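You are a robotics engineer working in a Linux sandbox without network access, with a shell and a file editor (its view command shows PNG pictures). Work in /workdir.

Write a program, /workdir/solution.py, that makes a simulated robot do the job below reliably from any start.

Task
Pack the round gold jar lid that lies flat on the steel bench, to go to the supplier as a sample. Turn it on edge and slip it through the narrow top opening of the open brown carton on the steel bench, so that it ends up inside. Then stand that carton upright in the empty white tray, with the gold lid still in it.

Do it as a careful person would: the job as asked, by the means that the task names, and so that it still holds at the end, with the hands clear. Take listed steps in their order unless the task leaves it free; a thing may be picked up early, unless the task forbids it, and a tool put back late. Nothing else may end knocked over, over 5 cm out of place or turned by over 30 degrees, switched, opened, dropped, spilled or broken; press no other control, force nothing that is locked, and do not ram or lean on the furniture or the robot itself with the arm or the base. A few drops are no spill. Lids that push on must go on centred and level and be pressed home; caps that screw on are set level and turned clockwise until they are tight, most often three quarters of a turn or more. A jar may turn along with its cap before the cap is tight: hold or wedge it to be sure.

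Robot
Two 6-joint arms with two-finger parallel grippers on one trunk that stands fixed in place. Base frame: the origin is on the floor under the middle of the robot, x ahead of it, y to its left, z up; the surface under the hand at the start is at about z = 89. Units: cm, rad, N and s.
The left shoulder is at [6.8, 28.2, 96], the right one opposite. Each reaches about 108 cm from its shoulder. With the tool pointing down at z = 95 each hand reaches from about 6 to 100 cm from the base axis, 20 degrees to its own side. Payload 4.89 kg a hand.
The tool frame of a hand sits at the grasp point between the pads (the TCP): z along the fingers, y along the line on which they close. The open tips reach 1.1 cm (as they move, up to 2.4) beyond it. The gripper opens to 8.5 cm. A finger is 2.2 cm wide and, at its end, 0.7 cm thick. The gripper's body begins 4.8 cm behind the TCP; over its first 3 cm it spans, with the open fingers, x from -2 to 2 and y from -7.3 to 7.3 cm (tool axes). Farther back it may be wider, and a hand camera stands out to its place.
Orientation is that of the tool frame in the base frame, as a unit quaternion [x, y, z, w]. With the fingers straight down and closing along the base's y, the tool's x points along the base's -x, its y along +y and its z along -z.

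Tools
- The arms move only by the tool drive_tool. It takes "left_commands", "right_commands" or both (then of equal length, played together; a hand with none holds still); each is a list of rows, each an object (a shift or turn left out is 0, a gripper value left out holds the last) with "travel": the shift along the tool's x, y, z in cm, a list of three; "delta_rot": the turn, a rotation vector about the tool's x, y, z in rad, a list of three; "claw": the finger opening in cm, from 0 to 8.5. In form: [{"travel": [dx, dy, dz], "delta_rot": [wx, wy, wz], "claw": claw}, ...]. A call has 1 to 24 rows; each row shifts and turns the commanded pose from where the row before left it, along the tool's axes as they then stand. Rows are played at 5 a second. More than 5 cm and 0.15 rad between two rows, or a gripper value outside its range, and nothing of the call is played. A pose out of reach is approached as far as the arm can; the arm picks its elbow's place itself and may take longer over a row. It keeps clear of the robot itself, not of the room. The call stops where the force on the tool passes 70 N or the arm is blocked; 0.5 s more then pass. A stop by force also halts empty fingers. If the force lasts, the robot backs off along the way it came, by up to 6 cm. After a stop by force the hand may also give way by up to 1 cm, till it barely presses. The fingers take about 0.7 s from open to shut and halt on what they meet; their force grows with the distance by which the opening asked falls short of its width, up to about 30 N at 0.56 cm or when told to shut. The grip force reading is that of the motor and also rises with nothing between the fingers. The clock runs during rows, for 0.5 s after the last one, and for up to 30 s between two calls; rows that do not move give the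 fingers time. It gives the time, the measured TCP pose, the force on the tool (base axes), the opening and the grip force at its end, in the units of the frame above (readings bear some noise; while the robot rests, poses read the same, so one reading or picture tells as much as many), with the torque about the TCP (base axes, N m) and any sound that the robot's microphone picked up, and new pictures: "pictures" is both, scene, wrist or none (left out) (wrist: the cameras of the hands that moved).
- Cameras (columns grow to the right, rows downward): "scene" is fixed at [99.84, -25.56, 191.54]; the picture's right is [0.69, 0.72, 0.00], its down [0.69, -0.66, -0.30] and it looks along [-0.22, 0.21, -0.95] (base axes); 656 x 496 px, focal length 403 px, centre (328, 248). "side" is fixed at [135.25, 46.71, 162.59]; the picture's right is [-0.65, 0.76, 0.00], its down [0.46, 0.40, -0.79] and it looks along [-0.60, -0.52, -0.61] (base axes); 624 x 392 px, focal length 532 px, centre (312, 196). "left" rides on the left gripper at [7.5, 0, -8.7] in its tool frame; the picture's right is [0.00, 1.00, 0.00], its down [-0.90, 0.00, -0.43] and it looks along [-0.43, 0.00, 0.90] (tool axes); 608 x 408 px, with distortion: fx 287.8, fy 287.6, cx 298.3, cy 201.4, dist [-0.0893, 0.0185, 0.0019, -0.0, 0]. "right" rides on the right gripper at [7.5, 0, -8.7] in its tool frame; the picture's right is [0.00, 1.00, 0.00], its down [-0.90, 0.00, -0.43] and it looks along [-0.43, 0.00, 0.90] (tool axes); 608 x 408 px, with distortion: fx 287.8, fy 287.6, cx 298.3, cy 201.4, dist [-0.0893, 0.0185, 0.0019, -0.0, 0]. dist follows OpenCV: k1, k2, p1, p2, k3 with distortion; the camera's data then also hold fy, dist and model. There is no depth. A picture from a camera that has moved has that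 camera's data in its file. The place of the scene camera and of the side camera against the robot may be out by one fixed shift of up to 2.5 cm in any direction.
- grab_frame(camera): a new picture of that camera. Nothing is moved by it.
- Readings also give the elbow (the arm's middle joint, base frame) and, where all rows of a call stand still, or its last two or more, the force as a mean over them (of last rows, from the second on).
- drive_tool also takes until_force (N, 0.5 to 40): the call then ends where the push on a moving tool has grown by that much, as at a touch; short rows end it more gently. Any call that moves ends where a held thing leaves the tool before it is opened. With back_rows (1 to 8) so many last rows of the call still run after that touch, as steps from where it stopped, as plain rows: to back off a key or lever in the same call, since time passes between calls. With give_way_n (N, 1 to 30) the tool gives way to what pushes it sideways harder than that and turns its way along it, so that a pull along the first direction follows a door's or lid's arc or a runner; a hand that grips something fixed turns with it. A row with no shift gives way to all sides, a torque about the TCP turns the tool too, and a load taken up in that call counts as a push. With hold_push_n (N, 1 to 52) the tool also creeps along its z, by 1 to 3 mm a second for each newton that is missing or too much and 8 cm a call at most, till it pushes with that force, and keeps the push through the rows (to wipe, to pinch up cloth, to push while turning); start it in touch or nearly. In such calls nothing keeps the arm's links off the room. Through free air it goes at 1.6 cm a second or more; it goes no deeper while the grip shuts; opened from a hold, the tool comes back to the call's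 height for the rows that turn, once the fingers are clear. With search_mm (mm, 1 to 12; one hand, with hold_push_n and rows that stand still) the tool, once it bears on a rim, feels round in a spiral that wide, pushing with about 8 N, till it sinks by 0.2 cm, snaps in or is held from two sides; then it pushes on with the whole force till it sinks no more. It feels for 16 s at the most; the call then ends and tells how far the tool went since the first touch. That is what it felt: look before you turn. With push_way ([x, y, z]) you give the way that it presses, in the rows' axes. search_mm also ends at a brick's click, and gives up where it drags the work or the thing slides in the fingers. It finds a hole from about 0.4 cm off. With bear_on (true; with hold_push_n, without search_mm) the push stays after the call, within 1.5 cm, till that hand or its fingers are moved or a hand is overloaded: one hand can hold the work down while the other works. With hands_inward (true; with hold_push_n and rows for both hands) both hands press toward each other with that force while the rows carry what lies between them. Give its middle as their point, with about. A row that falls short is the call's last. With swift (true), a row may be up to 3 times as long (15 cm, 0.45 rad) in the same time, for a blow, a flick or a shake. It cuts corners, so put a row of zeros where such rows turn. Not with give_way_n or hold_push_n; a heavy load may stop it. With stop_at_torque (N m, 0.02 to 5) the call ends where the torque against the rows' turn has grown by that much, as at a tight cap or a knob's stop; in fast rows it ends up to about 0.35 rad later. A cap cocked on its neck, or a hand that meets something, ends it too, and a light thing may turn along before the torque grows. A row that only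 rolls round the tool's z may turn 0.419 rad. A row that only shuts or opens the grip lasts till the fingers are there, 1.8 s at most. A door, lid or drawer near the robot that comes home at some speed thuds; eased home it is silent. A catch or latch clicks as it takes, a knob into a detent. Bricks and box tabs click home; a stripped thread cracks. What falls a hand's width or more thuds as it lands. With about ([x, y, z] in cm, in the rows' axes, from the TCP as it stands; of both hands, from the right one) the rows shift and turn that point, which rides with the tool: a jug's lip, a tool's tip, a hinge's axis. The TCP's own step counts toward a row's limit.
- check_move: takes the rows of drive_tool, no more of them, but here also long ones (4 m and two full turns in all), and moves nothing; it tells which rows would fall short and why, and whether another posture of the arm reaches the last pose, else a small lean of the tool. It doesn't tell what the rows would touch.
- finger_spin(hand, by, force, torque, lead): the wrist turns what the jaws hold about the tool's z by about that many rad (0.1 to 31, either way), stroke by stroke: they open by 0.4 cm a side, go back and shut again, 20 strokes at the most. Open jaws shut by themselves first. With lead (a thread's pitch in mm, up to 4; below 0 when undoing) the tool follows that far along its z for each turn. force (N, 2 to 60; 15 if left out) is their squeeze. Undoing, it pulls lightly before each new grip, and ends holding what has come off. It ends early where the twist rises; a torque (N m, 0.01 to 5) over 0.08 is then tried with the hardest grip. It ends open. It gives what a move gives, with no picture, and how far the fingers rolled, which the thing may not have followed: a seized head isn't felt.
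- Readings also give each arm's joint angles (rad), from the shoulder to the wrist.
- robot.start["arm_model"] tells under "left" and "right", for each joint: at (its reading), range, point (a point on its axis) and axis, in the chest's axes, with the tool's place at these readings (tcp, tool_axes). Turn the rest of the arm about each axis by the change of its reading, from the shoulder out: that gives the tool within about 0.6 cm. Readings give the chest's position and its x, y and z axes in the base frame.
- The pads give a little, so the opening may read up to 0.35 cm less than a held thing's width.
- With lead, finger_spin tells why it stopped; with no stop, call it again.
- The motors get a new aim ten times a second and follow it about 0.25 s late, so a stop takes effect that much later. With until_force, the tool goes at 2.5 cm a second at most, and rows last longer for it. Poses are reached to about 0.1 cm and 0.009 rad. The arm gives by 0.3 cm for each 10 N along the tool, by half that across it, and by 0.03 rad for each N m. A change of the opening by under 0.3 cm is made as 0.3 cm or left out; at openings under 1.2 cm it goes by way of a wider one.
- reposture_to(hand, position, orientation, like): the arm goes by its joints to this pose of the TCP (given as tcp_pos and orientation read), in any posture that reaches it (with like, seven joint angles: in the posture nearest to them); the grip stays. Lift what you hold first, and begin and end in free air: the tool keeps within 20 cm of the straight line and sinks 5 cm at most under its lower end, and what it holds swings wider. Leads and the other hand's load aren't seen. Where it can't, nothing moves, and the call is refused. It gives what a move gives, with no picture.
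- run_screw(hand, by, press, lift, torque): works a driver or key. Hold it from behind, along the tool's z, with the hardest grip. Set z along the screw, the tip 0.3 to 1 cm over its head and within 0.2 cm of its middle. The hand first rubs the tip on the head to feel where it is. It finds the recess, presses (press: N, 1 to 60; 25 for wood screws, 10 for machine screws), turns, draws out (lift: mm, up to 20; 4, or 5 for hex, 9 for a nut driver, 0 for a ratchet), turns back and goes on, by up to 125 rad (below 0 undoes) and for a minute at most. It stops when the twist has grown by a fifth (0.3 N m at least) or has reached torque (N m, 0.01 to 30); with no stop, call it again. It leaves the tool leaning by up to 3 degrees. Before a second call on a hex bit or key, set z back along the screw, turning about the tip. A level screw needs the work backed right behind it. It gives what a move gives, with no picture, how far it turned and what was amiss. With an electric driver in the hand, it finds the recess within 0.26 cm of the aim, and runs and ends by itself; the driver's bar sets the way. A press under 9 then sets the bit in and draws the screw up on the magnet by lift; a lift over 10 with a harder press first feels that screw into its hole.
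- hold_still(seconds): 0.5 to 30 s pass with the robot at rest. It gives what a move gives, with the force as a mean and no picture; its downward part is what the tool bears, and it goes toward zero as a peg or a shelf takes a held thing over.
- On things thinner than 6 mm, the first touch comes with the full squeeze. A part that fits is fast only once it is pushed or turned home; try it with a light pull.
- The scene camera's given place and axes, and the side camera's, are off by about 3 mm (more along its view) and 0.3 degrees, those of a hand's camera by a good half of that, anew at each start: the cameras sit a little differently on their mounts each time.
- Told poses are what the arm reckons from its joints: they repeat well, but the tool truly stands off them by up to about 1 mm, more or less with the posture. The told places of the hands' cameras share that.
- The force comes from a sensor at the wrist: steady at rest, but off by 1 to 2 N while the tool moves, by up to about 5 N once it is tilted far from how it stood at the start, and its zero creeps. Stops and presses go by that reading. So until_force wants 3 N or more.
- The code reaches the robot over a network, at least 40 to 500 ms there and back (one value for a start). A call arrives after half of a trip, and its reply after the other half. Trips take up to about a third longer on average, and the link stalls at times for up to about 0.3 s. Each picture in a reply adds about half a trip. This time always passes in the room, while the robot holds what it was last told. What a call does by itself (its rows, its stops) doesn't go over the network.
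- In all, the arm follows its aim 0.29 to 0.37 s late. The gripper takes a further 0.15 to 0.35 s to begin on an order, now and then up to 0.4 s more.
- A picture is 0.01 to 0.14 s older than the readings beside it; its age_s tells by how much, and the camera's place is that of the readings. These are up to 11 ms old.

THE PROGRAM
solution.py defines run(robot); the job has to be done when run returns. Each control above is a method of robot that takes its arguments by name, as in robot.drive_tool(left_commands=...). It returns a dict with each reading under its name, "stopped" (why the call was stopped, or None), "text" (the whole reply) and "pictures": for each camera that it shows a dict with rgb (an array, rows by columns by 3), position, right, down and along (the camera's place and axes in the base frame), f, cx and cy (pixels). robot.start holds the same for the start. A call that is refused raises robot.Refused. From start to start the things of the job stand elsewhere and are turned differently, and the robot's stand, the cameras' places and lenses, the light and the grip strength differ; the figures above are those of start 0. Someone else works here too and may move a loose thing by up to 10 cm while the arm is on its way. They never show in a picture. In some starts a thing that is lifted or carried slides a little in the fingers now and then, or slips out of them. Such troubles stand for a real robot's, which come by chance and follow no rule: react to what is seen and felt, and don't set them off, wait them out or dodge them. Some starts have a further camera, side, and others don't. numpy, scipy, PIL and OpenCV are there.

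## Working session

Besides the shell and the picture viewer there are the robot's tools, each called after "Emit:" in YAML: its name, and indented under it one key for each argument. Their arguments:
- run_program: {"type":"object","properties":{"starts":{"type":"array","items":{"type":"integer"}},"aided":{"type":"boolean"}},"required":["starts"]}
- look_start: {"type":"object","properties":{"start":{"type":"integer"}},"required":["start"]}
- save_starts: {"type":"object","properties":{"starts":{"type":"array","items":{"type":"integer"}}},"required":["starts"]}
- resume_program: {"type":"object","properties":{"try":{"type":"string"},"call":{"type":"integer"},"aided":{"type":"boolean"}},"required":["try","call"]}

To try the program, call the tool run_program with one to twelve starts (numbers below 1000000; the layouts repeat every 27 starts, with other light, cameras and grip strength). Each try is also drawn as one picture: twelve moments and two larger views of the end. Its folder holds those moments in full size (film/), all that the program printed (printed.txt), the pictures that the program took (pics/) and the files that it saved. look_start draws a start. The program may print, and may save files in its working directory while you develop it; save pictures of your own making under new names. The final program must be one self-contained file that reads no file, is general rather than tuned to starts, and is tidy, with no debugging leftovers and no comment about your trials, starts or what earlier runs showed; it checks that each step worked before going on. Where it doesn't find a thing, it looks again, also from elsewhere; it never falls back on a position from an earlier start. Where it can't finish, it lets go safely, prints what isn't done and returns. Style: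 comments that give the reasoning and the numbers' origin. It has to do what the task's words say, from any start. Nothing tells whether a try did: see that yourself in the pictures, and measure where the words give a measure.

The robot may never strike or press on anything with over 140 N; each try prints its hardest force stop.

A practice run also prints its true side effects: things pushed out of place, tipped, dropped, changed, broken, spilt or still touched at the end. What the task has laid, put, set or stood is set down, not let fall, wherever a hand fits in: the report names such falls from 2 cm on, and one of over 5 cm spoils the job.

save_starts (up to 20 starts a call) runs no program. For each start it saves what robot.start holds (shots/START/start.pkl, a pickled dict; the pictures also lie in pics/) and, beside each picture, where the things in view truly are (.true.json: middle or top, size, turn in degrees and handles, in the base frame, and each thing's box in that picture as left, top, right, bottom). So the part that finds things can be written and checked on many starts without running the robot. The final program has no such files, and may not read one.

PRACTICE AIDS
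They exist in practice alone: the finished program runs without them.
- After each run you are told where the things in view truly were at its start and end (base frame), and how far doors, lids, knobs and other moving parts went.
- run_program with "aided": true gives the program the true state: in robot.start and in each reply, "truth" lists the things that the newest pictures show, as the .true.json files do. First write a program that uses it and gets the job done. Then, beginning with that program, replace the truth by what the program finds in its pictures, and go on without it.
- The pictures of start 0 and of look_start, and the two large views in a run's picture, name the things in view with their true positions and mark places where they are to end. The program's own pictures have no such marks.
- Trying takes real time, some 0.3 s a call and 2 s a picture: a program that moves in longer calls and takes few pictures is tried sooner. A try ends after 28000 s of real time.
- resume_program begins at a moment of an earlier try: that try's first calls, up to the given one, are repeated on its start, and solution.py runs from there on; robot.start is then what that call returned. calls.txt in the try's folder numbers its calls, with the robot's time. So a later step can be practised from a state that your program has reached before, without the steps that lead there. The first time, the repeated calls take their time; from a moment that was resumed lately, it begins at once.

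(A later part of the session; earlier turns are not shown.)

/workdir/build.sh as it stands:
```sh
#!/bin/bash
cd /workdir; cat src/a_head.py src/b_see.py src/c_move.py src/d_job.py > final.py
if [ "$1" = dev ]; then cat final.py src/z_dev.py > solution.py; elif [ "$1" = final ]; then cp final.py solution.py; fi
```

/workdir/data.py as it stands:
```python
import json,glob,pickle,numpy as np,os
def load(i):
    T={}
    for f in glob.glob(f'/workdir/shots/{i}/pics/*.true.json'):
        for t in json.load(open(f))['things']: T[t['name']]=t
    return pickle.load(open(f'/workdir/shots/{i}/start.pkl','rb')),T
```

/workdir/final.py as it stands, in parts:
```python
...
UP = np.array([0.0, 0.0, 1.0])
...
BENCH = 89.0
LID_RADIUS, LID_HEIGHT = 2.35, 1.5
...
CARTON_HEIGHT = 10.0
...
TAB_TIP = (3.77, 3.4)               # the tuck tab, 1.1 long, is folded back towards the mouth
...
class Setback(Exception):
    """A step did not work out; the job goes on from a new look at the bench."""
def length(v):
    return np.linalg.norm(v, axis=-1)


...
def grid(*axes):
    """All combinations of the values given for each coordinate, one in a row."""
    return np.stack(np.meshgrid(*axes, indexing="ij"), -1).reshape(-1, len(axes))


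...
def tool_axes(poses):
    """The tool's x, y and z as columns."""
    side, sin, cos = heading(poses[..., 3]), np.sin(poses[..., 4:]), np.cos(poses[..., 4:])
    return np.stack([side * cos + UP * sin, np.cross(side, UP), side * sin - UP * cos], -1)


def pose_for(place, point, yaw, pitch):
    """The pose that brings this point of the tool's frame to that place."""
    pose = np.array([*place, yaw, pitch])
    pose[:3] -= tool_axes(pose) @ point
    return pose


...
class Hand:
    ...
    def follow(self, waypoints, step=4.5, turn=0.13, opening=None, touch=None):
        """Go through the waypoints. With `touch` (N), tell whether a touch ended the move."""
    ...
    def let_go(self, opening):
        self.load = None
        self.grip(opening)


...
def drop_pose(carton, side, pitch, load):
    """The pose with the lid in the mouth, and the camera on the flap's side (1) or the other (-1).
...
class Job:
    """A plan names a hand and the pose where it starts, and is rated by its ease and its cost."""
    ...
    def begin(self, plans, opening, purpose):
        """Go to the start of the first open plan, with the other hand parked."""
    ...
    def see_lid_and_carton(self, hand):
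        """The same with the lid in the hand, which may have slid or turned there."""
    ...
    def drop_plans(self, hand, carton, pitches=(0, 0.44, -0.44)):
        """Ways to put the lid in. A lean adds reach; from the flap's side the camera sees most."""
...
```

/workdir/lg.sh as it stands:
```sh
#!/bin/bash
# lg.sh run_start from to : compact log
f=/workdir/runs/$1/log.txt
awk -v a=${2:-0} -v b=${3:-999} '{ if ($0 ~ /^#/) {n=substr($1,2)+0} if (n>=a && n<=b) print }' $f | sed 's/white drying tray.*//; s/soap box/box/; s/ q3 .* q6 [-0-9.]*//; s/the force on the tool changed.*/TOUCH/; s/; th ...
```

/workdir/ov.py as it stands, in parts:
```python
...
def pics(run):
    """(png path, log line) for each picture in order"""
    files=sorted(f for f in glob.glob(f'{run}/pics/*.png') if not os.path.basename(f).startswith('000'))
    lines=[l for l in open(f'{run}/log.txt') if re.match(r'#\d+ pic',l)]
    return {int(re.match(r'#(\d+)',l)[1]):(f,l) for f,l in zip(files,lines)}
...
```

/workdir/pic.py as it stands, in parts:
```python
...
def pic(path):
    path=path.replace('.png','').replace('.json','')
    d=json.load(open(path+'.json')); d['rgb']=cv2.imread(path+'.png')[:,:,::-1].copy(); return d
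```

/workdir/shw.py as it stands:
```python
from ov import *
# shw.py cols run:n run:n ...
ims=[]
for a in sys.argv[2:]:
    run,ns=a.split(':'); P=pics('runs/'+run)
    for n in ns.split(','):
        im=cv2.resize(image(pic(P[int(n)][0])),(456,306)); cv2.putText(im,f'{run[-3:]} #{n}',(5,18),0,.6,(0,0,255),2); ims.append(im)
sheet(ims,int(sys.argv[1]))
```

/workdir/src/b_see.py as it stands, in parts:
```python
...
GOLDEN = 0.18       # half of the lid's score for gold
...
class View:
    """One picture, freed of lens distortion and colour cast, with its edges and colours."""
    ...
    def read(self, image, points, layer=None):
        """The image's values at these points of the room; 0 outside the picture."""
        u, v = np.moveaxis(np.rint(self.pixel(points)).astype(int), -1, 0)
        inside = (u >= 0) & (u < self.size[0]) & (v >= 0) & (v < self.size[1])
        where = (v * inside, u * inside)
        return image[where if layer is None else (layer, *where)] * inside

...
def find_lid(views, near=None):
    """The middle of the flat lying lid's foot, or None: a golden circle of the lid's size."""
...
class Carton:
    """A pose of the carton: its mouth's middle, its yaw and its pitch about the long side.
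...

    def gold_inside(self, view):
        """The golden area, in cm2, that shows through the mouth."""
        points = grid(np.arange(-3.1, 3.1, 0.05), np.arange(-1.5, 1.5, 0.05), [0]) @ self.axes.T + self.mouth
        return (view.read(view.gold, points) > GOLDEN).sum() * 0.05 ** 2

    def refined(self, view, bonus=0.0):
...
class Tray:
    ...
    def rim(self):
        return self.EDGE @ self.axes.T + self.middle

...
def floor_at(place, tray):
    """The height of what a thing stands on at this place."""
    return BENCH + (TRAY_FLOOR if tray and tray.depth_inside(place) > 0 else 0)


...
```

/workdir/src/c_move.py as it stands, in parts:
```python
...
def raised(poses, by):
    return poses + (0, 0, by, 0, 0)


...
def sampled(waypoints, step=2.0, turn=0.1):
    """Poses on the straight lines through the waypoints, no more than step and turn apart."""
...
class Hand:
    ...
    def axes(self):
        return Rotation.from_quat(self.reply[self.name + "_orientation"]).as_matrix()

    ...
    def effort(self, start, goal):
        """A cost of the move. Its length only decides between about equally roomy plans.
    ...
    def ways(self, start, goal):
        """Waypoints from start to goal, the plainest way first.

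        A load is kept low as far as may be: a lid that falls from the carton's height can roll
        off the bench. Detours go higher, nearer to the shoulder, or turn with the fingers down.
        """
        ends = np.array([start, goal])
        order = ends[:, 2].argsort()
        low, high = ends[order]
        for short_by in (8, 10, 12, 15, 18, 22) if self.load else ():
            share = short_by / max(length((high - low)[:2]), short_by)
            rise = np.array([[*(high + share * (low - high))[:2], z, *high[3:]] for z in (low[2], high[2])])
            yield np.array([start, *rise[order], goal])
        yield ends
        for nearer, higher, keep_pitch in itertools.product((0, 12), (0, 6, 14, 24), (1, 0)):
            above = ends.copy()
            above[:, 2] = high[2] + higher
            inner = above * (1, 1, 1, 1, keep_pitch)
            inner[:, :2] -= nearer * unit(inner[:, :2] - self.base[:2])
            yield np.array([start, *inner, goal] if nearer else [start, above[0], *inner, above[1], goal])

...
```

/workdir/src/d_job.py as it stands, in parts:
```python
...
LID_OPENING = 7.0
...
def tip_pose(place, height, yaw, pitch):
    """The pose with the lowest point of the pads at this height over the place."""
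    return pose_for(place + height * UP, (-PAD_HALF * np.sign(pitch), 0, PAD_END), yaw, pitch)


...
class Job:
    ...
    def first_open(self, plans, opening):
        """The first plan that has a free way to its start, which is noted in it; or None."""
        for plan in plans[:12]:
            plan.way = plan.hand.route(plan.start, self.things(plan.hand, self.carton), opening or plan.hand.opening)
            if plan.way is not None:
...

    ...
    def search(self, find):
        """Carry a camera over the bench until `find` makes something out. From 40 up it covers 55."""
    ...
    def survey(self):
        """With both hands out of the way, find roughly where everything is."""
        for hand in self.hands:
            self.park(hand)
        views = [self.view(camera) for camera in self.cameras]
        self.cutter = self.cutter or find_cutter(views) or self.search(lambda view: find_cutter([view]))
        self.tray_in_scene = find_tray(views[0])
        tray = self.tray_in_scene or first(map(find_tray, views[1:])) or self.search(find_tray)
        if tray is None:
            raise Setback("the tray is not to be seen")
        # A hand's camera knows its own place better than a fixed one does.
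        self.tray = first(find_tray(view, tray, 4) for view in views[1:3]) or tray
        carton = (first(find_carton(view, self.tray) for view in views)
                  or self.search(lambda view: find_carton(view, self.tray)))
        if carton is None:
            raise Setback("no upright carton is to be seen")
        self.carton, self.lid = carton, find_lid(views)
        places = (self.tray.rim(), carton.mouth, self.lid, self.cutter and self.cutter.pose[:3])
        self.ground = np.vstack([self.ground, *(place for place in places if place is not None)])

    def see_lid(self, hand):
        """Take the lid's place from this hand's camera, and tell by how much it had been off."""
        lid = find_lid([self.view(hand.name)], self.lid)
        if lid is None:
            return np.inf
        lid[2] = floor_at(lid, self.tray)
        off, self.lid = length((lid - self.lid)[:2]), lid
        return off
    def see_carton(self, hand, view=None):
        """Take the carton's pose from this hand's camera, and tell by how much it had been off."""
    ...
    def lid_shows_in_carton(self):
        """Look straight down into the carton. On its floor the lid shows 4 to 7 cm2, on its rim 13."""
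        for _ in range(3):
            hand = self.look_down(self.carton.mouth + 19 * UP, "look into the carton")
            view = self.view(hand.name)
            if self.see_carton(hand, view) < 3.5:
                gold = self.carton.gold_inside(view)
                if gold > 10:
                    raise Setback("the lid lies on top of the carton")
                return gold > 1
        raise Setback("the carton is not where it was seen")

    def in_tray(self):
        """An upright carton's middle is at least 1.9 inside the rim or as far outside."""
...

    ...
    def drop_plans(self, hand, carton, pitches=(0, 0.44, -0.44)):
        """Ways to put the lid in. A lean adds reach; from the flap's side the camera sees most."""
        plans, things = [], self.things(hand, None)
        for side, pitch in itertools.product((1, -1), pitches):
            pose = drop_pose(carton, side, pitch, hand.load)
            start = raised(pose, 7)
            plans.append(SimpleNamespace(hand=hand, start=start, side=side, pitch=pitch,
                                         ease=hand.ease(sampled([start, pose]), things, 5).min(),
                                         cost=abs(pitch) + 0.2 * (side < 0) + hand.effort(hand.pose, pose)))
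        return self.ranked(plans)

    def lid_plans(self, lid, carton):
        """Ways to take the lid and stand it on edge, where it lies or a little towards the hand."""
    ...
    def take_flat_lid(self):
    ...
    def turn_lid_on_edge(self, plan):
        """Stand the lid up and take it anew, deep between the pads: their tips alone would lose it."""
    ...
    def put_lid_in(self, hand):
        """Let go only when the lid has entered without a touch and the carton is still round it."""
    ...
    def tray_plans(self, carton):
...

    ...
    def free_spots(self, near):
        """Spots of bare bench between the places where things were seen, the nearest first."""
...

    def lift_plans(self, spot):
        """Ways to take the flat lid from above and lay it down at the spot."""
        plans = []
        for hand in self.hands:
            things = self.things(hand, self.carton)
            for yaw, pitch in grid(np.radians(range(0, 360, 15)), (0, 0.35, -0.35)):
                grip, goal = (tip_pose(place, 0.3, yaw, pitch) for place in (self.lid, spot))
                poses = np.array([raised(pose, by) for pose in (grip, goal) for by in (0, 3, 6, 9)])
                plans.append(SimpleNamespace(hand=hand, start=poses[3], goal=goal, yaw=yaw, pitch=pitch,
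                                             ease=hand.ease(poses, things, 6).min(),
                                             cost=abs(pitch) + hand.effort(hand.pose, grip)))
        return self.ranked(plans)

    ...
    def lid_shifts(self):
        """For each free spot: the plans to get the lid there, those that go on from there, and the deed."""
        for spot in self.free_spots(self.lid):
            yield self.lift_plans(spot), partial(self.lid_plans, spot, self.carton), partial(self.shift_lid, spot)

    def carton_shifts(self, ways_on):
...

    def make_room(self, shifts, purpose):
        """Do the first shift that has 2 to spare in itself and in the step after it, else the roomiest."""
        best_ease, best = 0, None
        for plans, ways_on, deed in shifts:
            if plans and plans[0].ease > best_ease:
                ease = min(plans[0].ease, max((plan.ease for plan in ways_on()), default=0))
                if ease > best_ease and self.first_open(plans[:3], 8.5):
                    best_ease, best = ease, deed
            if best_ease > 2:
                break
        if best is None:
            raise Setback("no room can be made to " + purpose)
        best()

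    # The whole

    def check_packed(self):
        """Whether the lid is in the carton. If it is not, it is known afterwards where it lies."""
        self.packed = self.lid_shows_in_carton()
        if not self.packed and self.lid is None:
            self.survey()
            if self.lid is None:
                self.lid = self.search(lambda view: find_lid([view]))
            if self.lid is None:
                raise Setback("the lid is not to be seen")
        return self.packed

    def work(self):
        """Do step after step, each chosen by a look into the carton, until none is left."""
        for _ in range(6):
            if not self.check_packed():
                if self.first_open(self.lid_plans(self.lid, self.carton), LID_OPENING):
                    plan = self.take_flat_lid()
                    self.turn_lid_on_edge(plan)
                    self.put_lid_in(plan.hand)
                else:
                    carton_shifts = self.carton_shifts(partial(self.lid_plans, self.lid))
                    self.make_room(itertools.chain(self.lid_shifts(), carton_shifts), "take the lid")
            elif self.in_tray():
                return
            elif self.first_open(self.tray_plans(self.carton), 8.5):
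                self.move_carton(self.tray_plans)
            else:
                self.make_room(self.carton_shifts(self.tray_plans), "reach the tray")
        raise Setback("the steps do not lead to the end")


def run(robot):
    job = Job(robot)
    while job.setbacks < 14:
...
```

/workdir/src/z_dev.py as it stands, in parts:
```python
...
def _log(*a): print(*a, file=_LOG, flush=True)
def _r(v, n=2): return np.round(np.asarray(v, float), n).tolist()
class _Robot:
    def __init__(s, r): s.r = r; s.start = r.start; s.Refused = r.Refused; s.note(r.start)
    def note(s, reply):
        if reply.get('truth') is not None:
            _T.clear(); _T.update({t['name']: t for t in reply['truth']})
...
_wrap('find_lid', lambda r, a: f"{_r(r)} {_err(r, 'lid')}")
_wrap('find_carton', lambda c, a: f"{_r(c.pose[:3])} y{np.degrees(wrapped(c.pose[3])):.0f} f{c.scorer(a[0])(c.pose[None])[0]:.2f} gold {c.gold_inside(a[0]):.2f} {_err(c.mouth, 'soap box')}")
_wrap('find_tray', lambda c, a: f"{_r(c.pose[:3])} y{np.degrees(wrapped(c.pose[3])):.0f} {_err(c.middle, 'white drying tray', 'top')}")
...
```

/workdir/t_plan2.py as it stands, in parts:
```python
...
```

```bash
cd /workdir && python3 shw.py 3 020_start203:31,35,36,38,48,34
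```

```text
(no output)
```

View /workdir/v/a.png

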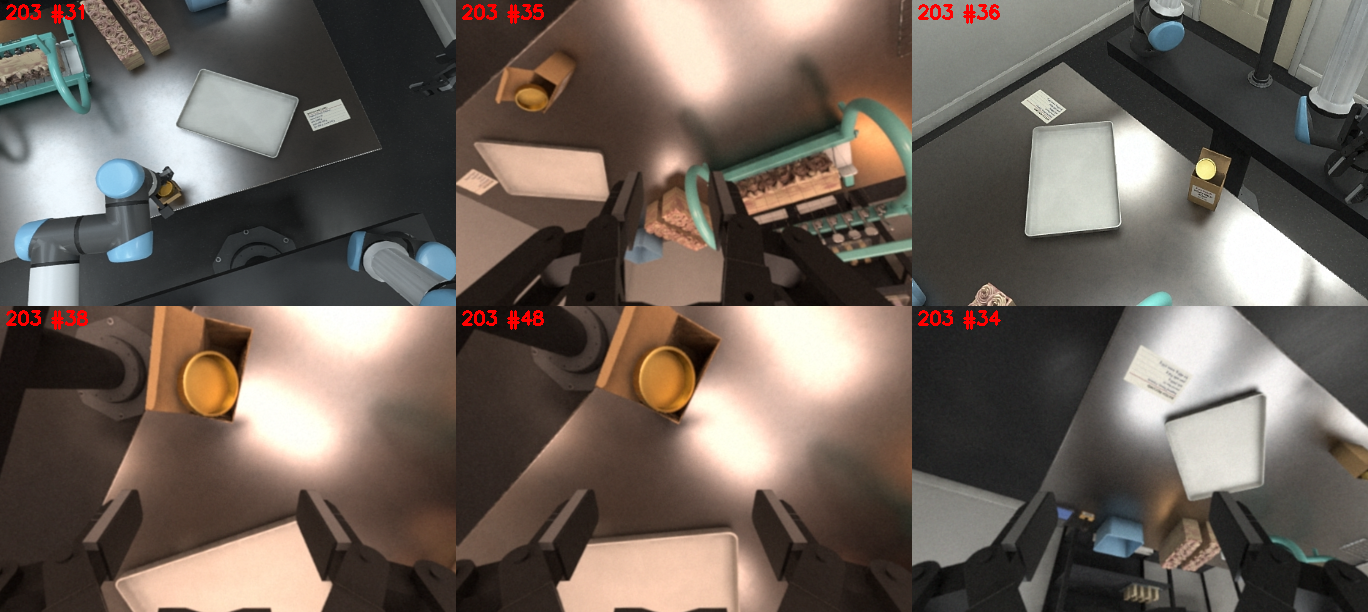

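```bash
cd /workdir && cp -r src src_bak3 && cat t_plan.py | head -40; python3 t_plan2.py | cut -c1-200
```

```text
import sys,time
from final import *
from data import load
import lib
class Fake:
    def __init__(s,st): s.start=st
import pickle; PIV=pickle.load(open('piv.pkl','rb')); PIV[16]=np.array([95,50,89.])
def job_for(i):
    s,T=load(i); j=Job(Fake(s))
    j.lid=np.r_[T['lid']['centre'][:2],89.]
    b=T['soap box']; j.carton=Carton([*b['centre'][:2],89+CARTON_HEIGHT,np.radians(b['yaw']),0])
    t=T['white drying tray']; j.tray=Tray([*t['top'][:2],91.1,np.radians(t['yaw']),0])
    card=next((load(k)[1]['batch card']['centre'] for k in (i,i+27) if k<39 and 'batch card' in load(k)[1]),None)
    j.cutter=Cutter([*PIV[i%27]+(-.5,-.3,0),0,0])
    for h in j.hands: put(h,h.park)
    j.ground=np.vstack([j.tray.rim(),j.carton.mouth,j.lid,j.cutter.pose[:3]])
    return j,s
def put(h,p):
    h.reply=dict(h.reply); h.reply[h.name+'_tcp_pos']=p[:3]; h.reply[h.name+'_orientation']=Rotation.from_matrix(tool_axes(p)).as_quat()
if __name__=='__main__':
  j,s=job_for(0)
  for h in j.hands:
    A=lib.Arm(s,h.name)
    for p in (h.park,np.array([70,10,100,-1.4,1.05]),np.array([70,10,100,1.4,1.05]),np.array([75,0,105,2.5,-.4])):
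        q=A.ik(p[:3],tool_axes(p))
        if q is None: continue
        pts=A.fk(q)[2]; m,st,roll=h.links(p[None])
        print(h.name,np.round(q,2),round(roll[0],2),np.round(m[0,0]-pts[2],1),np.round(m[0,6]-pts[3],1),np.round(m[0,8]-pts[4],1),h.ease(p[None],j.things(h)).round(1))
  for i in range(27):
    j,s=job_for(i); t0=time.time(); o=f'{i:2d} '
    P=j.pick_plans(j.carton)
    if P:
        h,above,yaw=P[0]; g=pick_poses(j.lid,yaw)[1]; w=h.route(h.park,above,j.things(h),7)
        o+=f'{h.name} n{len(P)} yaw {np.degrees(wrapped(yaw)):.0f} e{h.ease(sampled([above,g]),j.things(h),7).min():.1f} way {None if w is None else len(w)} '
        put(h,raised(g,7)); h.load=[(*LID_IN_HAND,2.4)]; D=j.drop_plans(h,j.carton); w=h.route(h.pose,D[0][1],j.things(h),4.7); h.load=[]
        o+=f'drop n{len(D)} {D[0][2:]} way {None if w is None else (len(w),len(sampled(w,3.5,.12)),round(w[:,2].max()))} '; put(h,h.park)
    else: o+='NO PICK '
    t1=time.time(); C=j.tray_plans(j.carton)
    if C: h,a,side,lean,goal=C[0]; o+=f'| {h.name} n{len(C)} {side} {lean} depth {j.tray.depth_inside(goal[:3]):.1f} turn {np.degrees(goal[3]-a[3]):.0f} e{h.ease(np.array([a,goal,drawn_back(goal,8)]),j.things(h,False,False)).min():.1f}'
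    else: o+='| NO CARRY'
 0 left n7 yaw -80 back 5 turn -1.4 pitch -0.44 e3.5 way 2 drop side 1 e3.5 way (4, 16, 109, 'climb', 15, 'of', 16, 'turn', np.float64(-0.4)) | NO CARRY 0.5 0.1
 1 left n25 yaw -104 back 0 turn 0 pitch 0 e3.5 way 2 drop side 1 e3.5 way (4, 22, 108, 'climb', 8, 'of', 19, 'turn', np.float64(-1.4)) | right -1 0 depth 11.3 turn -20 e3.5 0.4 0.6
 2 left n33 yaw -112 back 5 turn 0.7 pitch 0 e3.5 way 2 drop side 1 e3.5 way (4, 27, 108, 'climb', 12, 'of', 18, 'turn', np.float64(-1.8)) | right -1 0 depth 11.3 turn -40 e3.5 1.1 1.6
 3 left n13 yaw -80 back 0 turn 0 pitch 0 e3.5 way 2 drop side -1 e3.5 way (4, 33, 108, 'climb', 15, 'of', 25, 'turn', np.float64(-2.3)) | right 1 0.26 depth 11.3 turn 0 e3.5 0.8 0.8
 4 left n19 yaw -80 back 0 turn -0.7 pitch -0.44 e3.5 way 2 drop side 1 e3.5 way (4, 27, 109, 'climb', 12, 'of', 23, 'turn', np.float64(-1.9)) | right -1 0 depth 11.3 turn 0 e3.5 0.3 0.4
 5 left n16 yaw -80 back 0 turn 0 pitch 0 e3.5 way 2 drop side -1 e3.5 way (4, 15, 108, 'climb', 12, 'of', 21, 'turn', np.float64(0.2)) | right -1 0 depth 11.3 turn 0 e3.5 0.5 0.6
 6 left n15 yaw -112 back 10 turn -0.7 pitch 0 e3.5 way 2 drop side 1 e3.5 way (4, 21, 108, 'climb', 15, 'of', 18, 'turn', np.float64(-1.1)) | right -1 0 depth 9.0 turn 0 e1.6 0.7 0.3
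 7 left n26 yaw -112 back 0 turn 0 pitch 0 e3.5 way 2 drop side -1 e3.5 way (4, 22, 108, 'climb', 15, 'of', 24, 'turn', np.float64(-1.2)) | right -1 0.26 depth 11.3 turn 0 e3.5 0.5 0.6
 8 left n19 yaw -96 back 0 turn 0 pitch 0 e3.5 way 2 drop side 1 e3.5 way (4, 21, 108, 'climb', 8, 'of', 29, 'turn', np.float64(-1.3)) | left -1 0 depth 11.3 turn 0 e3.5 0.6 2.2
 9 left n16 yaw -88 back 0 turn 0 pitch 0 e3.5 way 2 drop side 1 e3.5 way (4, 20, 108, 'climb', 8, 'of', 31, 'turn', np.float64(-0.8)) | right 1 0.26 depth 9.9 turn 100 e3.5 0.5 0.4
10 left n12 yaw -80 back 0 turn 0 pitch 0 e3.5 way 2 drop side 1 e3.5 way (4, 20, 108, 'climb', 8, 'of', 26, 'turn', np.float64(-1.2)) | right 1 0.26 depth 9.9 turn 120 e3.5 0.5 0.3
11 left n25 yaw -96 back 0 turn -0.7 pitch -0.44 e3.5 way 2 drop side 1 e3.5 way (4, 31, 109, 'climb', 10, 'of', 19, 'turn', np.float64(-2.4)) | right -1 0.26 depth 11.3 turn -20 e3.5 0.8 0.4
12 left n25 yaw -96 back 0 turn 0 pitch 0 e3.5 way 2 drop side 1 e3.5 way (4, 24, 108, 'climb', 12, 'of', 39, 'turn', np.float64(-1.5)) | right -1 0 depth 11.3 turn 0 e3.5 0.7 0.6
13 left n49 yaw -104 back 5 turn 0 pitch 0 e3.5 way 2 drop side -1 e3.5 way (4, 15, 108, 'climb', 10, 'of', 19, 'turn', np.float64(-0.5)) | right -1 0 depth 11.3 turn 0 e3.5 1.4 0.9
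14 left n15 yaw -88 back 0 turn 0 pitch 0 e3.5 way 2 drop side 1 e3.5 way (4, 21, 108, 'climb', 8, 'of', 19, 'turn', np.float64(-1.3)) | left -1 0 depth 11.3 turn 0 e3.5 0.7 3.1
15 left n17 yaw -88 back 0 turn -0.7 pitch 0 e3.4 way 2 drop side -1 e3.5 way (4, 20, 108, 'climb', 12, 'of', 17, 'turn', np.float64(-1.0)) | right -1 0 depth 11.3 turn 0 e3.5 0.4 0.7
16 left n22 yaw -104 back 0 turn 0 pitch 0 e3.5 way 2 drop side 1 e3.5 way (4, 17, 108, 'climb', 10, 'of', 18, 'turn', np.float64(-0.7)) | right 1 0 depth 11.3 turn 0 e2.2 0.8 0.5
17 left n18 yaw -64 back 0 turn 0 pitch 0 e3.5 way 2 drop side 1 e3.5 way (4, 22, 108, 'climb', 10, 'of', 18, 'turn', np.float64(-1.4)) | right 1 0 depth 11.3 turn 0 e3.5 0.7 0.7
18 left n16 yaw -96 back 0 turn 0 pitch 0 e3.4 way 6 drop side -1 e3.5 way (4, 13, 108, 'climb', 12, 'of', 15, 'turn', np.float64(-0.0)) | right -1 0.26 depth 11.3 turn 0 e3.5 0.7 0.6
19 left n18 yaw -96 back 0 turn 0 pitch 0 e3.5 way 2 drop side 1 e3.5 way (4, 23, 108, 'climb', 8, 'of', 39, 'turn', np.float64(-0.7)) | right 1 0 depth 11.3 turn 0 e3.5 0.9 2.3
20 left n24 yaw -96 back 0 turn 0 pitch 0 e3.5 way 2 drop side 1 e3.5 way (4, 20, 108, 'climb', 10, 'of', 35, 'turn', np.float64(0.5)) | right 1 0 depth 11.3 turn 0 e3.5 0.6 0.5
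21 NO PICK | left -1 0.26 depth 11.3 turn 0 e3.5 0.1 0.4
22 right n40 yaw 136 back 0 turn 0 pitch 0 e3.4 way 2 drop side -1 e3.5 way (4, 20, 108, 'climb', 8, 'of', 20, 'turn', np.float64(-1.1)) | right 1 0 depth 11.3 turn 0 e3.5 0.5 1.1
23 left n21 yaw -104 back 10 turn 0 pitch 0 e3.0 way 2 drop side 1 e3.5 way (4, 18, 108, 'climb', 12, 'of', 17, 'turn', np.float64(0.8)) | left -1 0.26 depth 11.3 turn 0 e3.5 0.7 0.9
24 left n28 yaw -88 back 0 turn 0 pitch 0 e3.5 way 2 drop side 1 e3.5 way (4, 19, 108, 'climb', 15, 'of', 17, 'turn', np.float64(0.7)) | right 1 0 depth 11.3 turn 0 e3.5 1.2 1.2
25 left n23 yaw -104 back 0 turn 0 pitch 0 e3.5 way 2 drop side -1 e3.5 way (4, 27, 108, 'climb', 15, 'of', 19, 'turn', np.float64(-1.7)) | right -1 0.52 depth 11.3 turn 0 e3.5 1.2 0.6
26 NO PICK | right 1 0.52 depth 11.3 turn 80 e3.4 0.5 0.5
```

```bash
cd /workdir && python3 - <<'EOF'
import re
def sub(path, old, new):
    s=open(path).read(); assert s.count(old)==1,(path,old,s.count(old)); open(path,'w').write(s.replace(old,new))
B,C,D='src/b_see.py','src/c_move.py','src/d_job.py'
sub(B,'''    def gold_inside(self, view):
        """The golden area, in cm2, that shows through the mouth."""
        points = grid(np.arange(-3.1, 3.1, 0.05), np.arange(-1.5, 1.5, 0.05), [0]) @ self.axes.T + self.mouth
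        return (view.read(view.gold, points) > GOLDEN).sum() * 0.05 ** 2
''','''    def gold_at_mouth(self, view):
        """The area, in cm2, of the golden patches that reach into the mouth, and the lid's foot if
        it lies on top; else None. From above it shows 4 to 8 on the carton's floor, 17 on its rim.
        """
        x, y = np.meshgrid(np.arange(-6, 6, 0.05), np.arange(-5, 5, 0.05))
        points = self.mouth + np.dstack([x, y, 0 * x]) @ self.axes.T
        golden = view.read(view.gold, points + UP * LID_HEIGHT / 2) > GOLDEN
        labels = cv2.connectedComponents(golden.astype(np.uint8))[1]
        points = points[np.isin(labels, labels[golden & (np.abs(x) < 3) & (np.abs(y) < 1.4)])]
        area = len(points) * 0.05 ** 2
        return area, (points.min(0) + points.max(0)) / 2 if area > 11 else None
''')
sub(C,'''        for short_by in (8, 10, 12, 15, 18, 22) if self.load else ():
            share = short_by / max(length((high - low)[:2]), short_by)
            rise = np.array([[*(high + share * (low - high))[:2], z, *high[3:]] for z in (low[2], high[2])])
            yield np.array([start, *rise[order], goal])
''','''        for higher, short_by in grid((0, TAB_TIP[1]), (8, 10, 12, 15, 18, 22)) if self.load else ():
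            share = short_by / max(length((high - low)[:2]), short_by)
            foot = np.array([*(high + share * (low - high))[:2], low[2], *high[3:]])
            climb = np.array([foot, raised(foot, high[2] - low[2] + higher), raised(high, higher)])
            yield np.array([start, *(climb[::-1] if order[0] else climb), goal])
''')
sub(D,'''        self.carton, self.lid = carton, find_lid(views)
        places = (self.tray.rim(), carton.mouth, self.lid, self.cutter and self.cutter.pose[:3])
        self.ground = np.vstack([self.ground, *(place for place in places if place is not None)])

    def see_lid(self, hand):
        """Take the lid's place from this hand's camera, and tell by how much it had been off."""
        lid = find_lid([self.view(hand.name)], self.lid)
        if lid is None:
            return np.inf
        lid[2] = floor_at(lid, self.tray)
        off, self.lid''','''        self.carton, lid = carton, find_lid(views)
        # A place known from near by is kept if these pictures agree with it within their doubt.
        if lid is None or self.lid is None or length(lid - self.lid) > 3:
            self.lid = lid
        self.ground = np.vstack([self.ground, self.tray.rim(), carton.mouth,
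                                 *([self.cutter.pose[:3]] if self.cutter else [])])

    def lid_on_top(self):
        return self.lid[2] > BENCH + CARTON_HEIGHT / 2

    def see_lid(self, hand):
        """Take the lid's place from this hand's camera, and tell by how much it had been off."""
        view = self.view(hand.name)
        if self.lid_on_top():
            self.see_carton(hand, view)
            lid = self.carton.gold_at_mouth(view)[1]
        else:
            lid = find_lid([view], self.lid)
            if lid is not None:
                lid[2] = floor_at(lid, self.tray)
        if lid is None:
            return np.inf
        off, self.lid''')
sub(D,'''        """Look straight down into the carton. On its floor the lid shows 4 to 7 cm2, on its rim 13."""''',
'''        """Look straight down into the carton. If the lid lies on top of it instead, that is noted."""''')
sub(D,'''                gold = self.carton.gold_inside(view)
                if gold > 10:
                    raise Setback("the lid lies on top of the carton")
                return gold > 1
''','''                gold, on_top = self.carton.gold_at_mouth(view)
                self.lid = self.lid if on_top is None else on_top
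                return on_top is None and gold > 1
''')
sub(D,'''            start = raised(pose, 7)
            plans.append(SimpleNamespace(hand=hand, start=start, side=side, pitch=pitch,
                                         ease=hand.ease(sampled([start, pose]), things, 5).min(),
''','''            plans.append(SimpleNamespace(hand=hand, start=raised(pose, 3.6), side=side, pitch=pitch,
                                         ease=hand.ease(sampled([raised(pose, 8), pose]), things, 5).min(),
''')
sub(D,'''        """Ways to take the flat lid from above and lay it down at the spot."""
        plans = []
        for hand in self.hands:
            things = self.things(hand, self.carton)
            for yaw, pitch in grid(np.radians(range(0, 360, 15)), (0, 0.35, -0.35)):
                grip, goal = (tip_pose(place, 0.3, yaw, pitch) for place in (self.lid, spot))
                poses = np.array([raised(pose, by) for pose in (grip, goal) for by in (0, 3, 6, 9)])
                plans.append(SimpleNamespace(hand=hand, start=poses[3], goal=goal, yaw=yaw, pitch=pitch,
                                             ease=hand.ease(poses, things, 6).min(),
                                             cost=abs(pitch) + hand.effort(hand.pose, grip)))
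''','''        """Ways to take the lid from above and lay it down at the spot.

        On top of the carton the jaws are clear of the flap if they close along the mouth.
        """
        plans, on_top = [], self.lid_on_top()
        yaws = self.carton.pose[3] + np.radians((90, -90) if on_top else range(0, 360, 15))
        for hand in self.hands:
            things = self.things(hand, None if on_top else self.carton), self.things(hand, self.carton)
            for yaw, pitch in grid(yaws, (0, 0.35, -0.35)):
                grip, goal = (tip_pose(place, 0.3, yaw, pitch) for place in (self.lid, spot))
                ease = min(hand.ease(sampled([pose, raised(pose, 9)], 3), near, 6).min()
                           for pose, near in zip((grip, goal), things))
                plans.append(SimpleNamespace(hand=hand, start=raised(grip, 9), goal=goal, yaw=yaw, pitch=pitch,
                                             ease=ease, cost=abs(pitch) + hand.effort(hand.pose, grip)))
''')
sub(D,'''        for spot in self.free_spots(self.lid):
            yield self.lift_plans(spot), partial(self.lid_plans, spot, self.carton), partial(self.shift_lid, spot)
''','''        for spot in self.free_spots(self.lid):
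            yield self.lift_plans(spot), partial(self.lid_plans, spot, self.carton), partial(self.shift_lid, spot)
''')
s=open(D).read()
a=s.index('    def make_room('); b=s.index('    # The whole')
s=s[:a]+'''    def step(self, plans, opening, deed, shifts):
        """Do the deed if its best plan has 1.5 to spare. Else make room for it, if that can be done.

        The first shift will do that has 2 to spare in itself and in the step after it; else the roomiest.
        """
        plan = self.first_open(plans, opening)
        best_ease, best = (plan.ease, deed) if plan else (0, None)
        for plans, ways_on, shift in shifts if best_ease < 1.5 else ():
            if plans and plans[0].ease > best_ease:
                ease = min(plans[0].ease, max((plan.ease for plan in ways_on()), default=0))
                if ease > best_ease and self.first_open(plans[:3], 8.5):
                    best_ease, best = ease, shift
            if best_ease > 2:
                break
        if best is None:
            raise Setback("no hand has room for the next step")
        best()

'''+s[b:]
a=s.index('        self.packed = self.lid_shows_in_carton()'); b=s.index('        raise Setback("the steps do not lead')
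s=s[:a]+'''        self.packed = self.lid_shows_in_carton()
        if not self.packed:
            if self.lid is None:
                self.survey()
            if self.lid is None:
                self.lid = self.search(lambda view: find_lid([view]))
            if self.lid is None:
                raise Setback("the lid is not to be seen")
            self.ground = np.vstack([self.ground, self.lid])
        return self.packed

    def pack_lid(self):
        plan = self.take_flat_lid()
        self.turn_lid_on_edge(plan)
        self.put_lid_in(plan.hand)

    def work(self):
        """Do step after step, each chosen by a look into the carton, until none is left."""
        for _ in range(7):
            if self.check_packed():
                if self.in_tray():
                    return
                self.step(self.tray_plans(self.carton), 8.5, partial(self.move_carton, self.tray_plans),
                          self.carton_shifts(self.tray_plans))
            elif self.lid_on_top():
                self.step([], None, None, self.lid_shifts())
            else:
                carton_shifts = self.carton_shifts(partial(self.lid_plans, self.lid))
                self.step(self.lid_plans(self.lid, self.carton), LID_OPENING, self.pack_lid,
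                          itertools.chain(self.lid_shifts(), carton_shifts))
'''+s[b:]
open(D,'w').write(s)
sub('src/z_dev.py','gold {c.gold_inside(a[0]):.2f}','gold {c.gold_at_mouth(a[0])[0]:.1f}')
EOF
./build.sh dev; cat > t_gm.py <<'EOF'
from ov import *
import collections
# golden area at the mouth in all looks into the carton of earlier runs
rows=[]
for run in sorted(glob.glob('runs/0[12][0-9]_*')):
    if not os.path.exists(run+'/log.txt') or int(run[5:8])<15: continue
    L=open(run+'/log.txt').read().split('\n'); P=pics(run); look=False; n=None
    for l in L:
        if l.startswith('>>'): look='look into' in l; n=None
        m=re.match(r'#(\d+) pic (left|right)',l)
        if m and look and n is None: n=int(m[1])
        m=re.search(r'find_carton (\[.*?\]) y(\S+) f\S+ gold (\S+)',l)
        if m and look and n:
            c=Carton([*eval(m[1]),np.radians(float(m[2])),0]); a,top=c.gold_at_mouth(View(pic(P[n][0])))
            rows.append((a,float(m[3]),run[5:],n,None if top is None else np.round(top,1).tolist())); look=False
print(sorted(collections.Counter(np.round([r[0] for r in rows]).astype(int).tolist()).items()))
for r in sorted(rows,key=lambda r:r[0]):
    if 0.2<r[0]<3.5 or r[0]>8.2: print(round(r[0],1),*r[1:])
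EOF
python3 t_gm.py
```

```text
[(0, 131), (4, 75), (5, 3), (6, 9), (20, 11), (21, 2)]
20.0 13.74 020_start203 76 [48.7, 18.5, 99.0]
20.0 13.83 020_start203 132 [48.6, 18.5, 99.0]
20.1 13.75 020_start203 142 [48.5, 18.4, 99.0]
20.1 13.66 020_start203 66 [48.4, 18.3, 99.0]
20.1 13.58 020_start203 86 [48.3, 18.3, 99.0]
20.2 13.71 020_start203 114 [48.3, 18.3, 99.0]
20.2 13.68 020_start203 48 [48.3, 18.2, 99.0]
20.2 13.62 020_start203 96 [48.5, 17.9, 99.0]
20.2 13.69 020_start203 38 [48.3, 18.2, 99.0]
20.3 13.82 020_start203 104 [48.3, 18.2, 99.0]
20.4 13.71 020_start203 124 [48.3, 18.5, 99.0]
20.5 13.84 020_start203 58 [48.5, 18.0, 99.0]
20.6 13.93 020_start203 152 [48.5, 18.2, 99.0]
```

```bash
cd /workdir && python3 - <<'EOF'
s=open('src/z_dev.py').read()
s=s.replace("def __init__(s, r): s.r = r; s.start = r.start; s.Refused = r.Refused; s.note(r.start)",
"""def __init__(s, r):
        s.r = r; s.start = dict(r.start); s.Refused = r.Refused; s.note(r.start)
        if 'scene' not in (s.start.get('pictures') or {}): s.start['pictures'] = dict(scene=0, left=0, right=0)""")
open('src/z_dev.py','w').write(s)
EOF
./build.sh dev; python3 t_plan2.py | cut -c1-200 | sed 's/.*drop side/side/; s/|.*//' | head -30
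```

```text
side 1 e3.5 way (5, 18, 109, 'climb', 0, 'of', 16, 'turn', np.float64(-0.4)) 
side 1 e3.5 way (5, 21, 105, 'climb', 0, 'of', 19, 'turn', np.float64(-1.4)) 
side 1 e3.5 way (5, 26, 105, 'climb', 0, 'of', 18, 'turn', np.float64(-1.8)) 
side -1 e3.5 way (5, 35, 108, 'climb', 0, 'of', 25, 'turn', np.float64(-2.3)) 
side 1 e3.5 way (5, 29, 109, 'climb', 0, 'of', 23, 'turn', np.float64(-1.9)) 
side -1 e3.5 way (5, 17, 108, 'climb', 0, 'of', 21, 'turn', np.float64(0.2)) 
side 1 e3.5 way (5, 23, 108, 'climb', 0, 'of', 18, 'turn', np.float64(-1.1)) 
side -1 e3.5 way (5, 24, 108, 'climb', 0, 'of', 24, 'turn', np.float64(-1.2)) 
side 1 e3.5 way (5, 20, 105, 'climb', 0, 'of', 29, 'turn', np.float64(-1.3)) 
side 1 e3.5 way (5, 19, 105, 'climb', 0, 'of', 31, 'turn', np.float64(-0.8)) 
side 1 e3.5 way (5, 19, 105, 'climb', 0, 'of', 26, 'turn', np.float64(-1.2)) 
side 1 e3.5 way (5, 33, 109, 'climb', 0, 'of', 19, 'turn', np.float64(-2.4)) 
side 1 e3.5 way (5, 23, 105, 'climb', 0, 'of', 39, 'turn', np.float64(-1.5)) 
side -1 e3.5 way (5, 17, 108, 'climb', 0, 'of', 19, 'turn', np.float64(-0.5)) 
side 1 e3.5 way (5, 20, 105, 'climb', 0, 'of', 19, 'turn', np.float64(-1.3)) 
side -1 e3.5 way (5, 19, 105, 'climb', 0, 'of', 17, 'turn', np.float64(-1.0)) 
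side 1 e3.5 way (5, 16, 105, 'climb', 0, 'of', 18, 'turn', np.float64(-0.7)) 
side 1 e3.5 way (5, 21, 105, 'climb', 0, 'of', 18, 'turn', np.float64(-1.4)) 
side -1 e3.5 way (5, 12, 105, 'climb', 0, 'of', 15, 'turn', np.float64(-0.0)) 
side 1 e3.5 way (5, 22, 105, 'climb', 0, 'of', 39, 'turn', np.float64(-0.7)) 
side 1 e3.5 way (5, 19, 105, 'climb', 0, 'of', 35, 'turn', np.float64(0.5)) 
21 NO PICK 
side -1 e3.5 way (5, 19, 105, 'climb', 0, 'of', 20, 'turn', np.float64(-1.1)) 
side 1 e3.5 way (5, 17, 105, 'climb', 0, 'of', 17, 'turn', np.float64(0.8)) 
side 1 e3.5 way (5, 21, 108, 'climb', 0, 'of', 17, 'turn', np.float64(0.7)) 
side -1 e3.5 way (5, 29, 108, 'climb', 0, 'of', 19, 'turn', np.float64(-1.7)) 
26 NO PICK 
```

Emit:
resume_program:
  try: "020_start203"
  call: 32

```text
start 203: the program ran to its end; ended at 172 s after 66 calls; force stops 0; side effects: none; picture: runs/021_start203/film.png
truly, at the start (base frame, cm): lid middle [67.9, 20.0, 89.7], turned -90.0 degrees; box top [48.9, 19.3, 89.4], turned 108.0 degrees; soap box middle [48.9, 19.3, 94.0], turned 108.0 degrees; white drying tray top [68.3, -9.3, 89.4], turned -129.0 degrees; soap box flap middle [45.6, 18.2, 100.7], turned to 135.0 degrees (shut 0.0, open 135.0); drying tray middle [68.3, -9.3, 90.1], turned -129.0 degrees; soap cutter handle middle [91.5, 50.0, 104.9], turned to 74.0 degrees (shut 0.0, open 74.0); batch card middle [59.0, -36.0, 89.0], turned -87.0 degrees
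truly, at the end (base frame, cm): lid middle [71.3, -7.8, 92.2], turned -70.0 degrees; box top [70.3, -7.2, 89.8], turned 110.0 degrees; soap box middle [70.3, -7.2, 94.4], turned 110.0 degrees; white drying tray top [68.3, -9.3, 89.4], turned -129.0 degrees; batch card middle [59.0, -36.0, 89.0], turned -87.0 degrees; soap cutter handle middle [91.5, 50.0, 104.9], turned to 74.0 degrees (shut 0.0, open 74.0)
truly, parts that move: soap box flap turns from 0 (shut) to 135 (open) degrees: 135 at the start, 135 to 135.8 on the way, 135.8 at the end; soap cutter handle turns from 0 (shut) to 74 (open) degrees: 74 at the start, 74 to 74 on the way, 74 at the end
Done: the lid is in the carton, which stands in the tray.
```

```bash
cd /workdir && ./lg.sh 021_start203 0 32 | grep -v 'find_tray\|pic' | cut -c1-130; python3 shw.py 4 021_start203:$(grep -A12 'shift the lid' runs/021_start203/log.txt | grep -o '^#[0-9]* pic' | tr -dc '0-9\n' | head -2 | paste -sd,)
```

```text
    find_cutter [94.3, 49.1, 89.0, -0.02, 0.0]
    find_carton [49.67, 18.35, 99.0] y111 f0.59 gold 18.1 
    find_lid [50.6, 19.25, 89.0] 
>> look into the carton 80 ('left', 'ease 3.5')
#4 t60.2 left n9 p[51.14, 12.39, 108.25] o8.53 g0.1 F[0.3, 0.7, 0.2]   
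    find_carton [48.45, 19.43, 99.0] y109 f0.48 gold 20.2 
>> shift the lid 4 ('left', 'goal [60.3, 18.3, 91.4, 0.3, 0.0]', 'yaw 0.3', 'pitch 0.0', 'ease 3.2')
#6 t64.9 left n12 p[48.32, 18.36, 110.39] o6.05 g0.1 F[-0.1, -0.4, -0.4]   
    find_carton [49.07, 19.58, 99.0] y107 f0.48 gold 22.6 
#8 t66.8 left n3 p[48.62, 18.43, 104.21] o6.05 g0.0 F[0.4, -0.4, -0.1]   
    find_carton [48.65, 19.8, 99.0] y104 f0.39 gold 25.3 
#10 t69.5 left n6 p[48.4, 18.31, 101.41] o6.05 g0.0 F[0.1, 0.1, 0.1]   
#11 t71.5 left n3 p[48.41, 18.32, 101.41] o4.75 g34.3 F[0.1, 0.1, 0.2]   
#12 t73.1 left n4 p[48.29, 18.34, 106.22] o4.75 g34.1 F[0.5, 0.2, -0.8]   
>> carry the lid 1 ('left',)
#13 t75.9 left n10 p[60.3, 18.32, 96.17] o4.75 g34.3 F[-0.2, 0.0, 0.0]   
#14 t79.4 left n20 p[60.34, 18.3, 92.67] o4.75 g33.7 F[-0.5, -0.5, 0.7]  stopped in row 15 (left hand): TOUCH
#15 t81.0 left n3 p[60.34, 18.3, 92.67] o6.05 g0.0 F[-0.4, -0.2, 0.1]   
#16 t82.5 left n4 p[60.26, 18.34, 100.42] o6.05 g0.1 F[0.1, 0.1, -1.0]   
>> look into the carton 79 ('left', 'ease 3.5')
#17 t84.7 left n6 p[42.72, 18.28, 108.28] o8.53 g0.0 F[0.8, 1.0, -0.4]   
    find_carton [48.92, 19.55, 99.0] y109 f0.50 gold 0.0 
>> take the lid 36 ('left', 'yaw 4.3', 'foot [62.2, 23.0, 89.0]', 'turn 0.7', 'pitch 0.0', 'ease 3.5')
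#19 t91.8 left n24 p[57.16, 21.07, 108.2] o7.06 g0.0 F[-2.3, -3.2, -1.7]   
#20 t94.8 left n11 p[61.87, 22.13, 99.23] o7.06 g0.1 F[-0.4, -4.1, -3.7]   
    find_lid [60.42, 18.09, 89.0] 
#22 t96.5 left n3 p[60.8, 19.13, 93.11] o7.06 g0.0 F[0.0, -3.8, -3.2]   
    find_lid [60.47, 18.19, 89.0] 
    find_carton [49.72, 18.38, 99.0] y111 f0.61 gold 0.0 
#26 t99.7 left n4 p[60.91, 19.19, 91.56] o7.06 g0.1 F[-0.5, -3.7, -3.3]   
#27 t101.7 left n7 p[60.91, 19.23, 90.79] o7.06 g0.5 F[-0.2, -3.8, -2.4]  stopped in row 7 (left hand): TOUCH
#28 t102.7 left n1 p[60.83, 19.24, 91.09] o7.06 g0.1 F[-0.4, -3.9, -3.9]   
#29 t105.3 left n3 p[60.9, 19.21, 91.1] o4.72 g41.3 F[-0.6, -3.8, -3.9]   
#30 t110.9 left n24 p[62.43, 22.1, 94.26] o4.72 g41.8 F[0.2, 0.3, 0.4]   
#31 t112.3 left n3 p[62.64, 21.6, 93.99] o4.72 g41.3 F[-0.1, 0.4, 0.9]   
#32 t114.4 left n9 p[62.62, 21.62, 92.57] o4.72 g41.2 F[-0.4, 0.2, 1.8]  stopped in row 7 (left hand): TOUCH
```

```bash
cd /workdir && cat > src/y_drop.py <<'EOF'


# ---- development experiment: let the lid go near the mouth, then carry on as usual
_put = Job.put_lid_in
_K = [0]
def _put2(s, hand):
    _K[0] += 1
    if _K[0] > 3:
        return _put(s, hand)
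    rng = np.random.default_rng(int(abs(s.carton.mouth[:2]).sum() * 1000) + _K[0])
    plan = s.begin(s.drop_plans(hand, s.carton, [hand.load.upright]), None, 'test drop')
    s.see_lid_and_carton(hand)
    for _ in range(50):
        along, across, h = rng.uniform(-3, 3), rng.uniform(-2, 2), rng.choice([3.6, 7])
        tilt = rng.choice([-1, 1]) * rng.uniform(0.3, 1.1)
        base = drop_pose(s.carton, plan.side, plan.pitch, hand.load)
        mid = base[:3] + tool_axes(base) @ hand.load.middle + h * UP + along * s.carton.axes[:, 0] + across * s.carton.back
        pose = pose_for(mid, hand.load.middle, base[3], base[4] + tilt)
        if hand.ease(sampled([plan.start, pose]), s.things(hand, s.carton), 6).min() > 0.8:
            break
    else:
        return _put(s, hand)
    hand.follow([pose], 2)
    _log(f'DROP along {along:.1f} across {across:.1f} h {h} tilt {np.degrees(tilt) * plan.side:.0f} mouth {_r(s.carton.mouth, 1)}')
    hand.let_go(6)
    hand.follow([raised(pose, 5)], 2)
    raise Setback('test drop')
Job.put_lid_in = _put2
EOF
cat final.py src/z_dev.py src/y_drop.py > solution.py
cat > t_drop.py <<'EOF'
import sys,glob,re,numpy as np
for run in sorted(glob.glob('runs/'+sys.argv[1])):
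    L=open(run+'/log.txt').read().split('\n'); print(run[5:], open(run+'/printed.txt').read().strip().split('\n')[-1][:8], [l[11:50] for l in L if l.startswith('!!') and 'test drop' not in l][:4])
    for i,l in enumerate(L):
        if l.startswith('DROP'):
            mouth=np.array(eval(l.split('mouth ')[1])); j=next((k for k in range(i,len(L)) if 'look into' in L[k]),None)
            if j is None: print('   ',l.split(' mouth')[0],'-> no look'); continue
            c=next((x for x in L[j:] if 'find_carton [' in x),'gold 0 [0,0,0]'); g=float(re.search(r'gold (\S+)',c)[1]); cm=np.array(eval(re.search(r'(\[.*?\])',c)[1]))
            lid=next((re.search(r'find_lid (\[.*?\]|None)',x)[1] for x in L[i:] if re.search(r'find_lid (\[|N)',x)),'None')
            res=f'ON TOP {g}' if g>11 else f'in {g}' if g>1 else 'LOST' if lid=='None' else 'bench d%.0f'%np.linalg.norm((eval(lid)-mouth)[:2])
            print('   ',l.split(' mouth')[0][5:],'->',res,'carton moved %.1f'%np.linalg.norm(cm-mouth))
EOF
```

```text
(no output)
```

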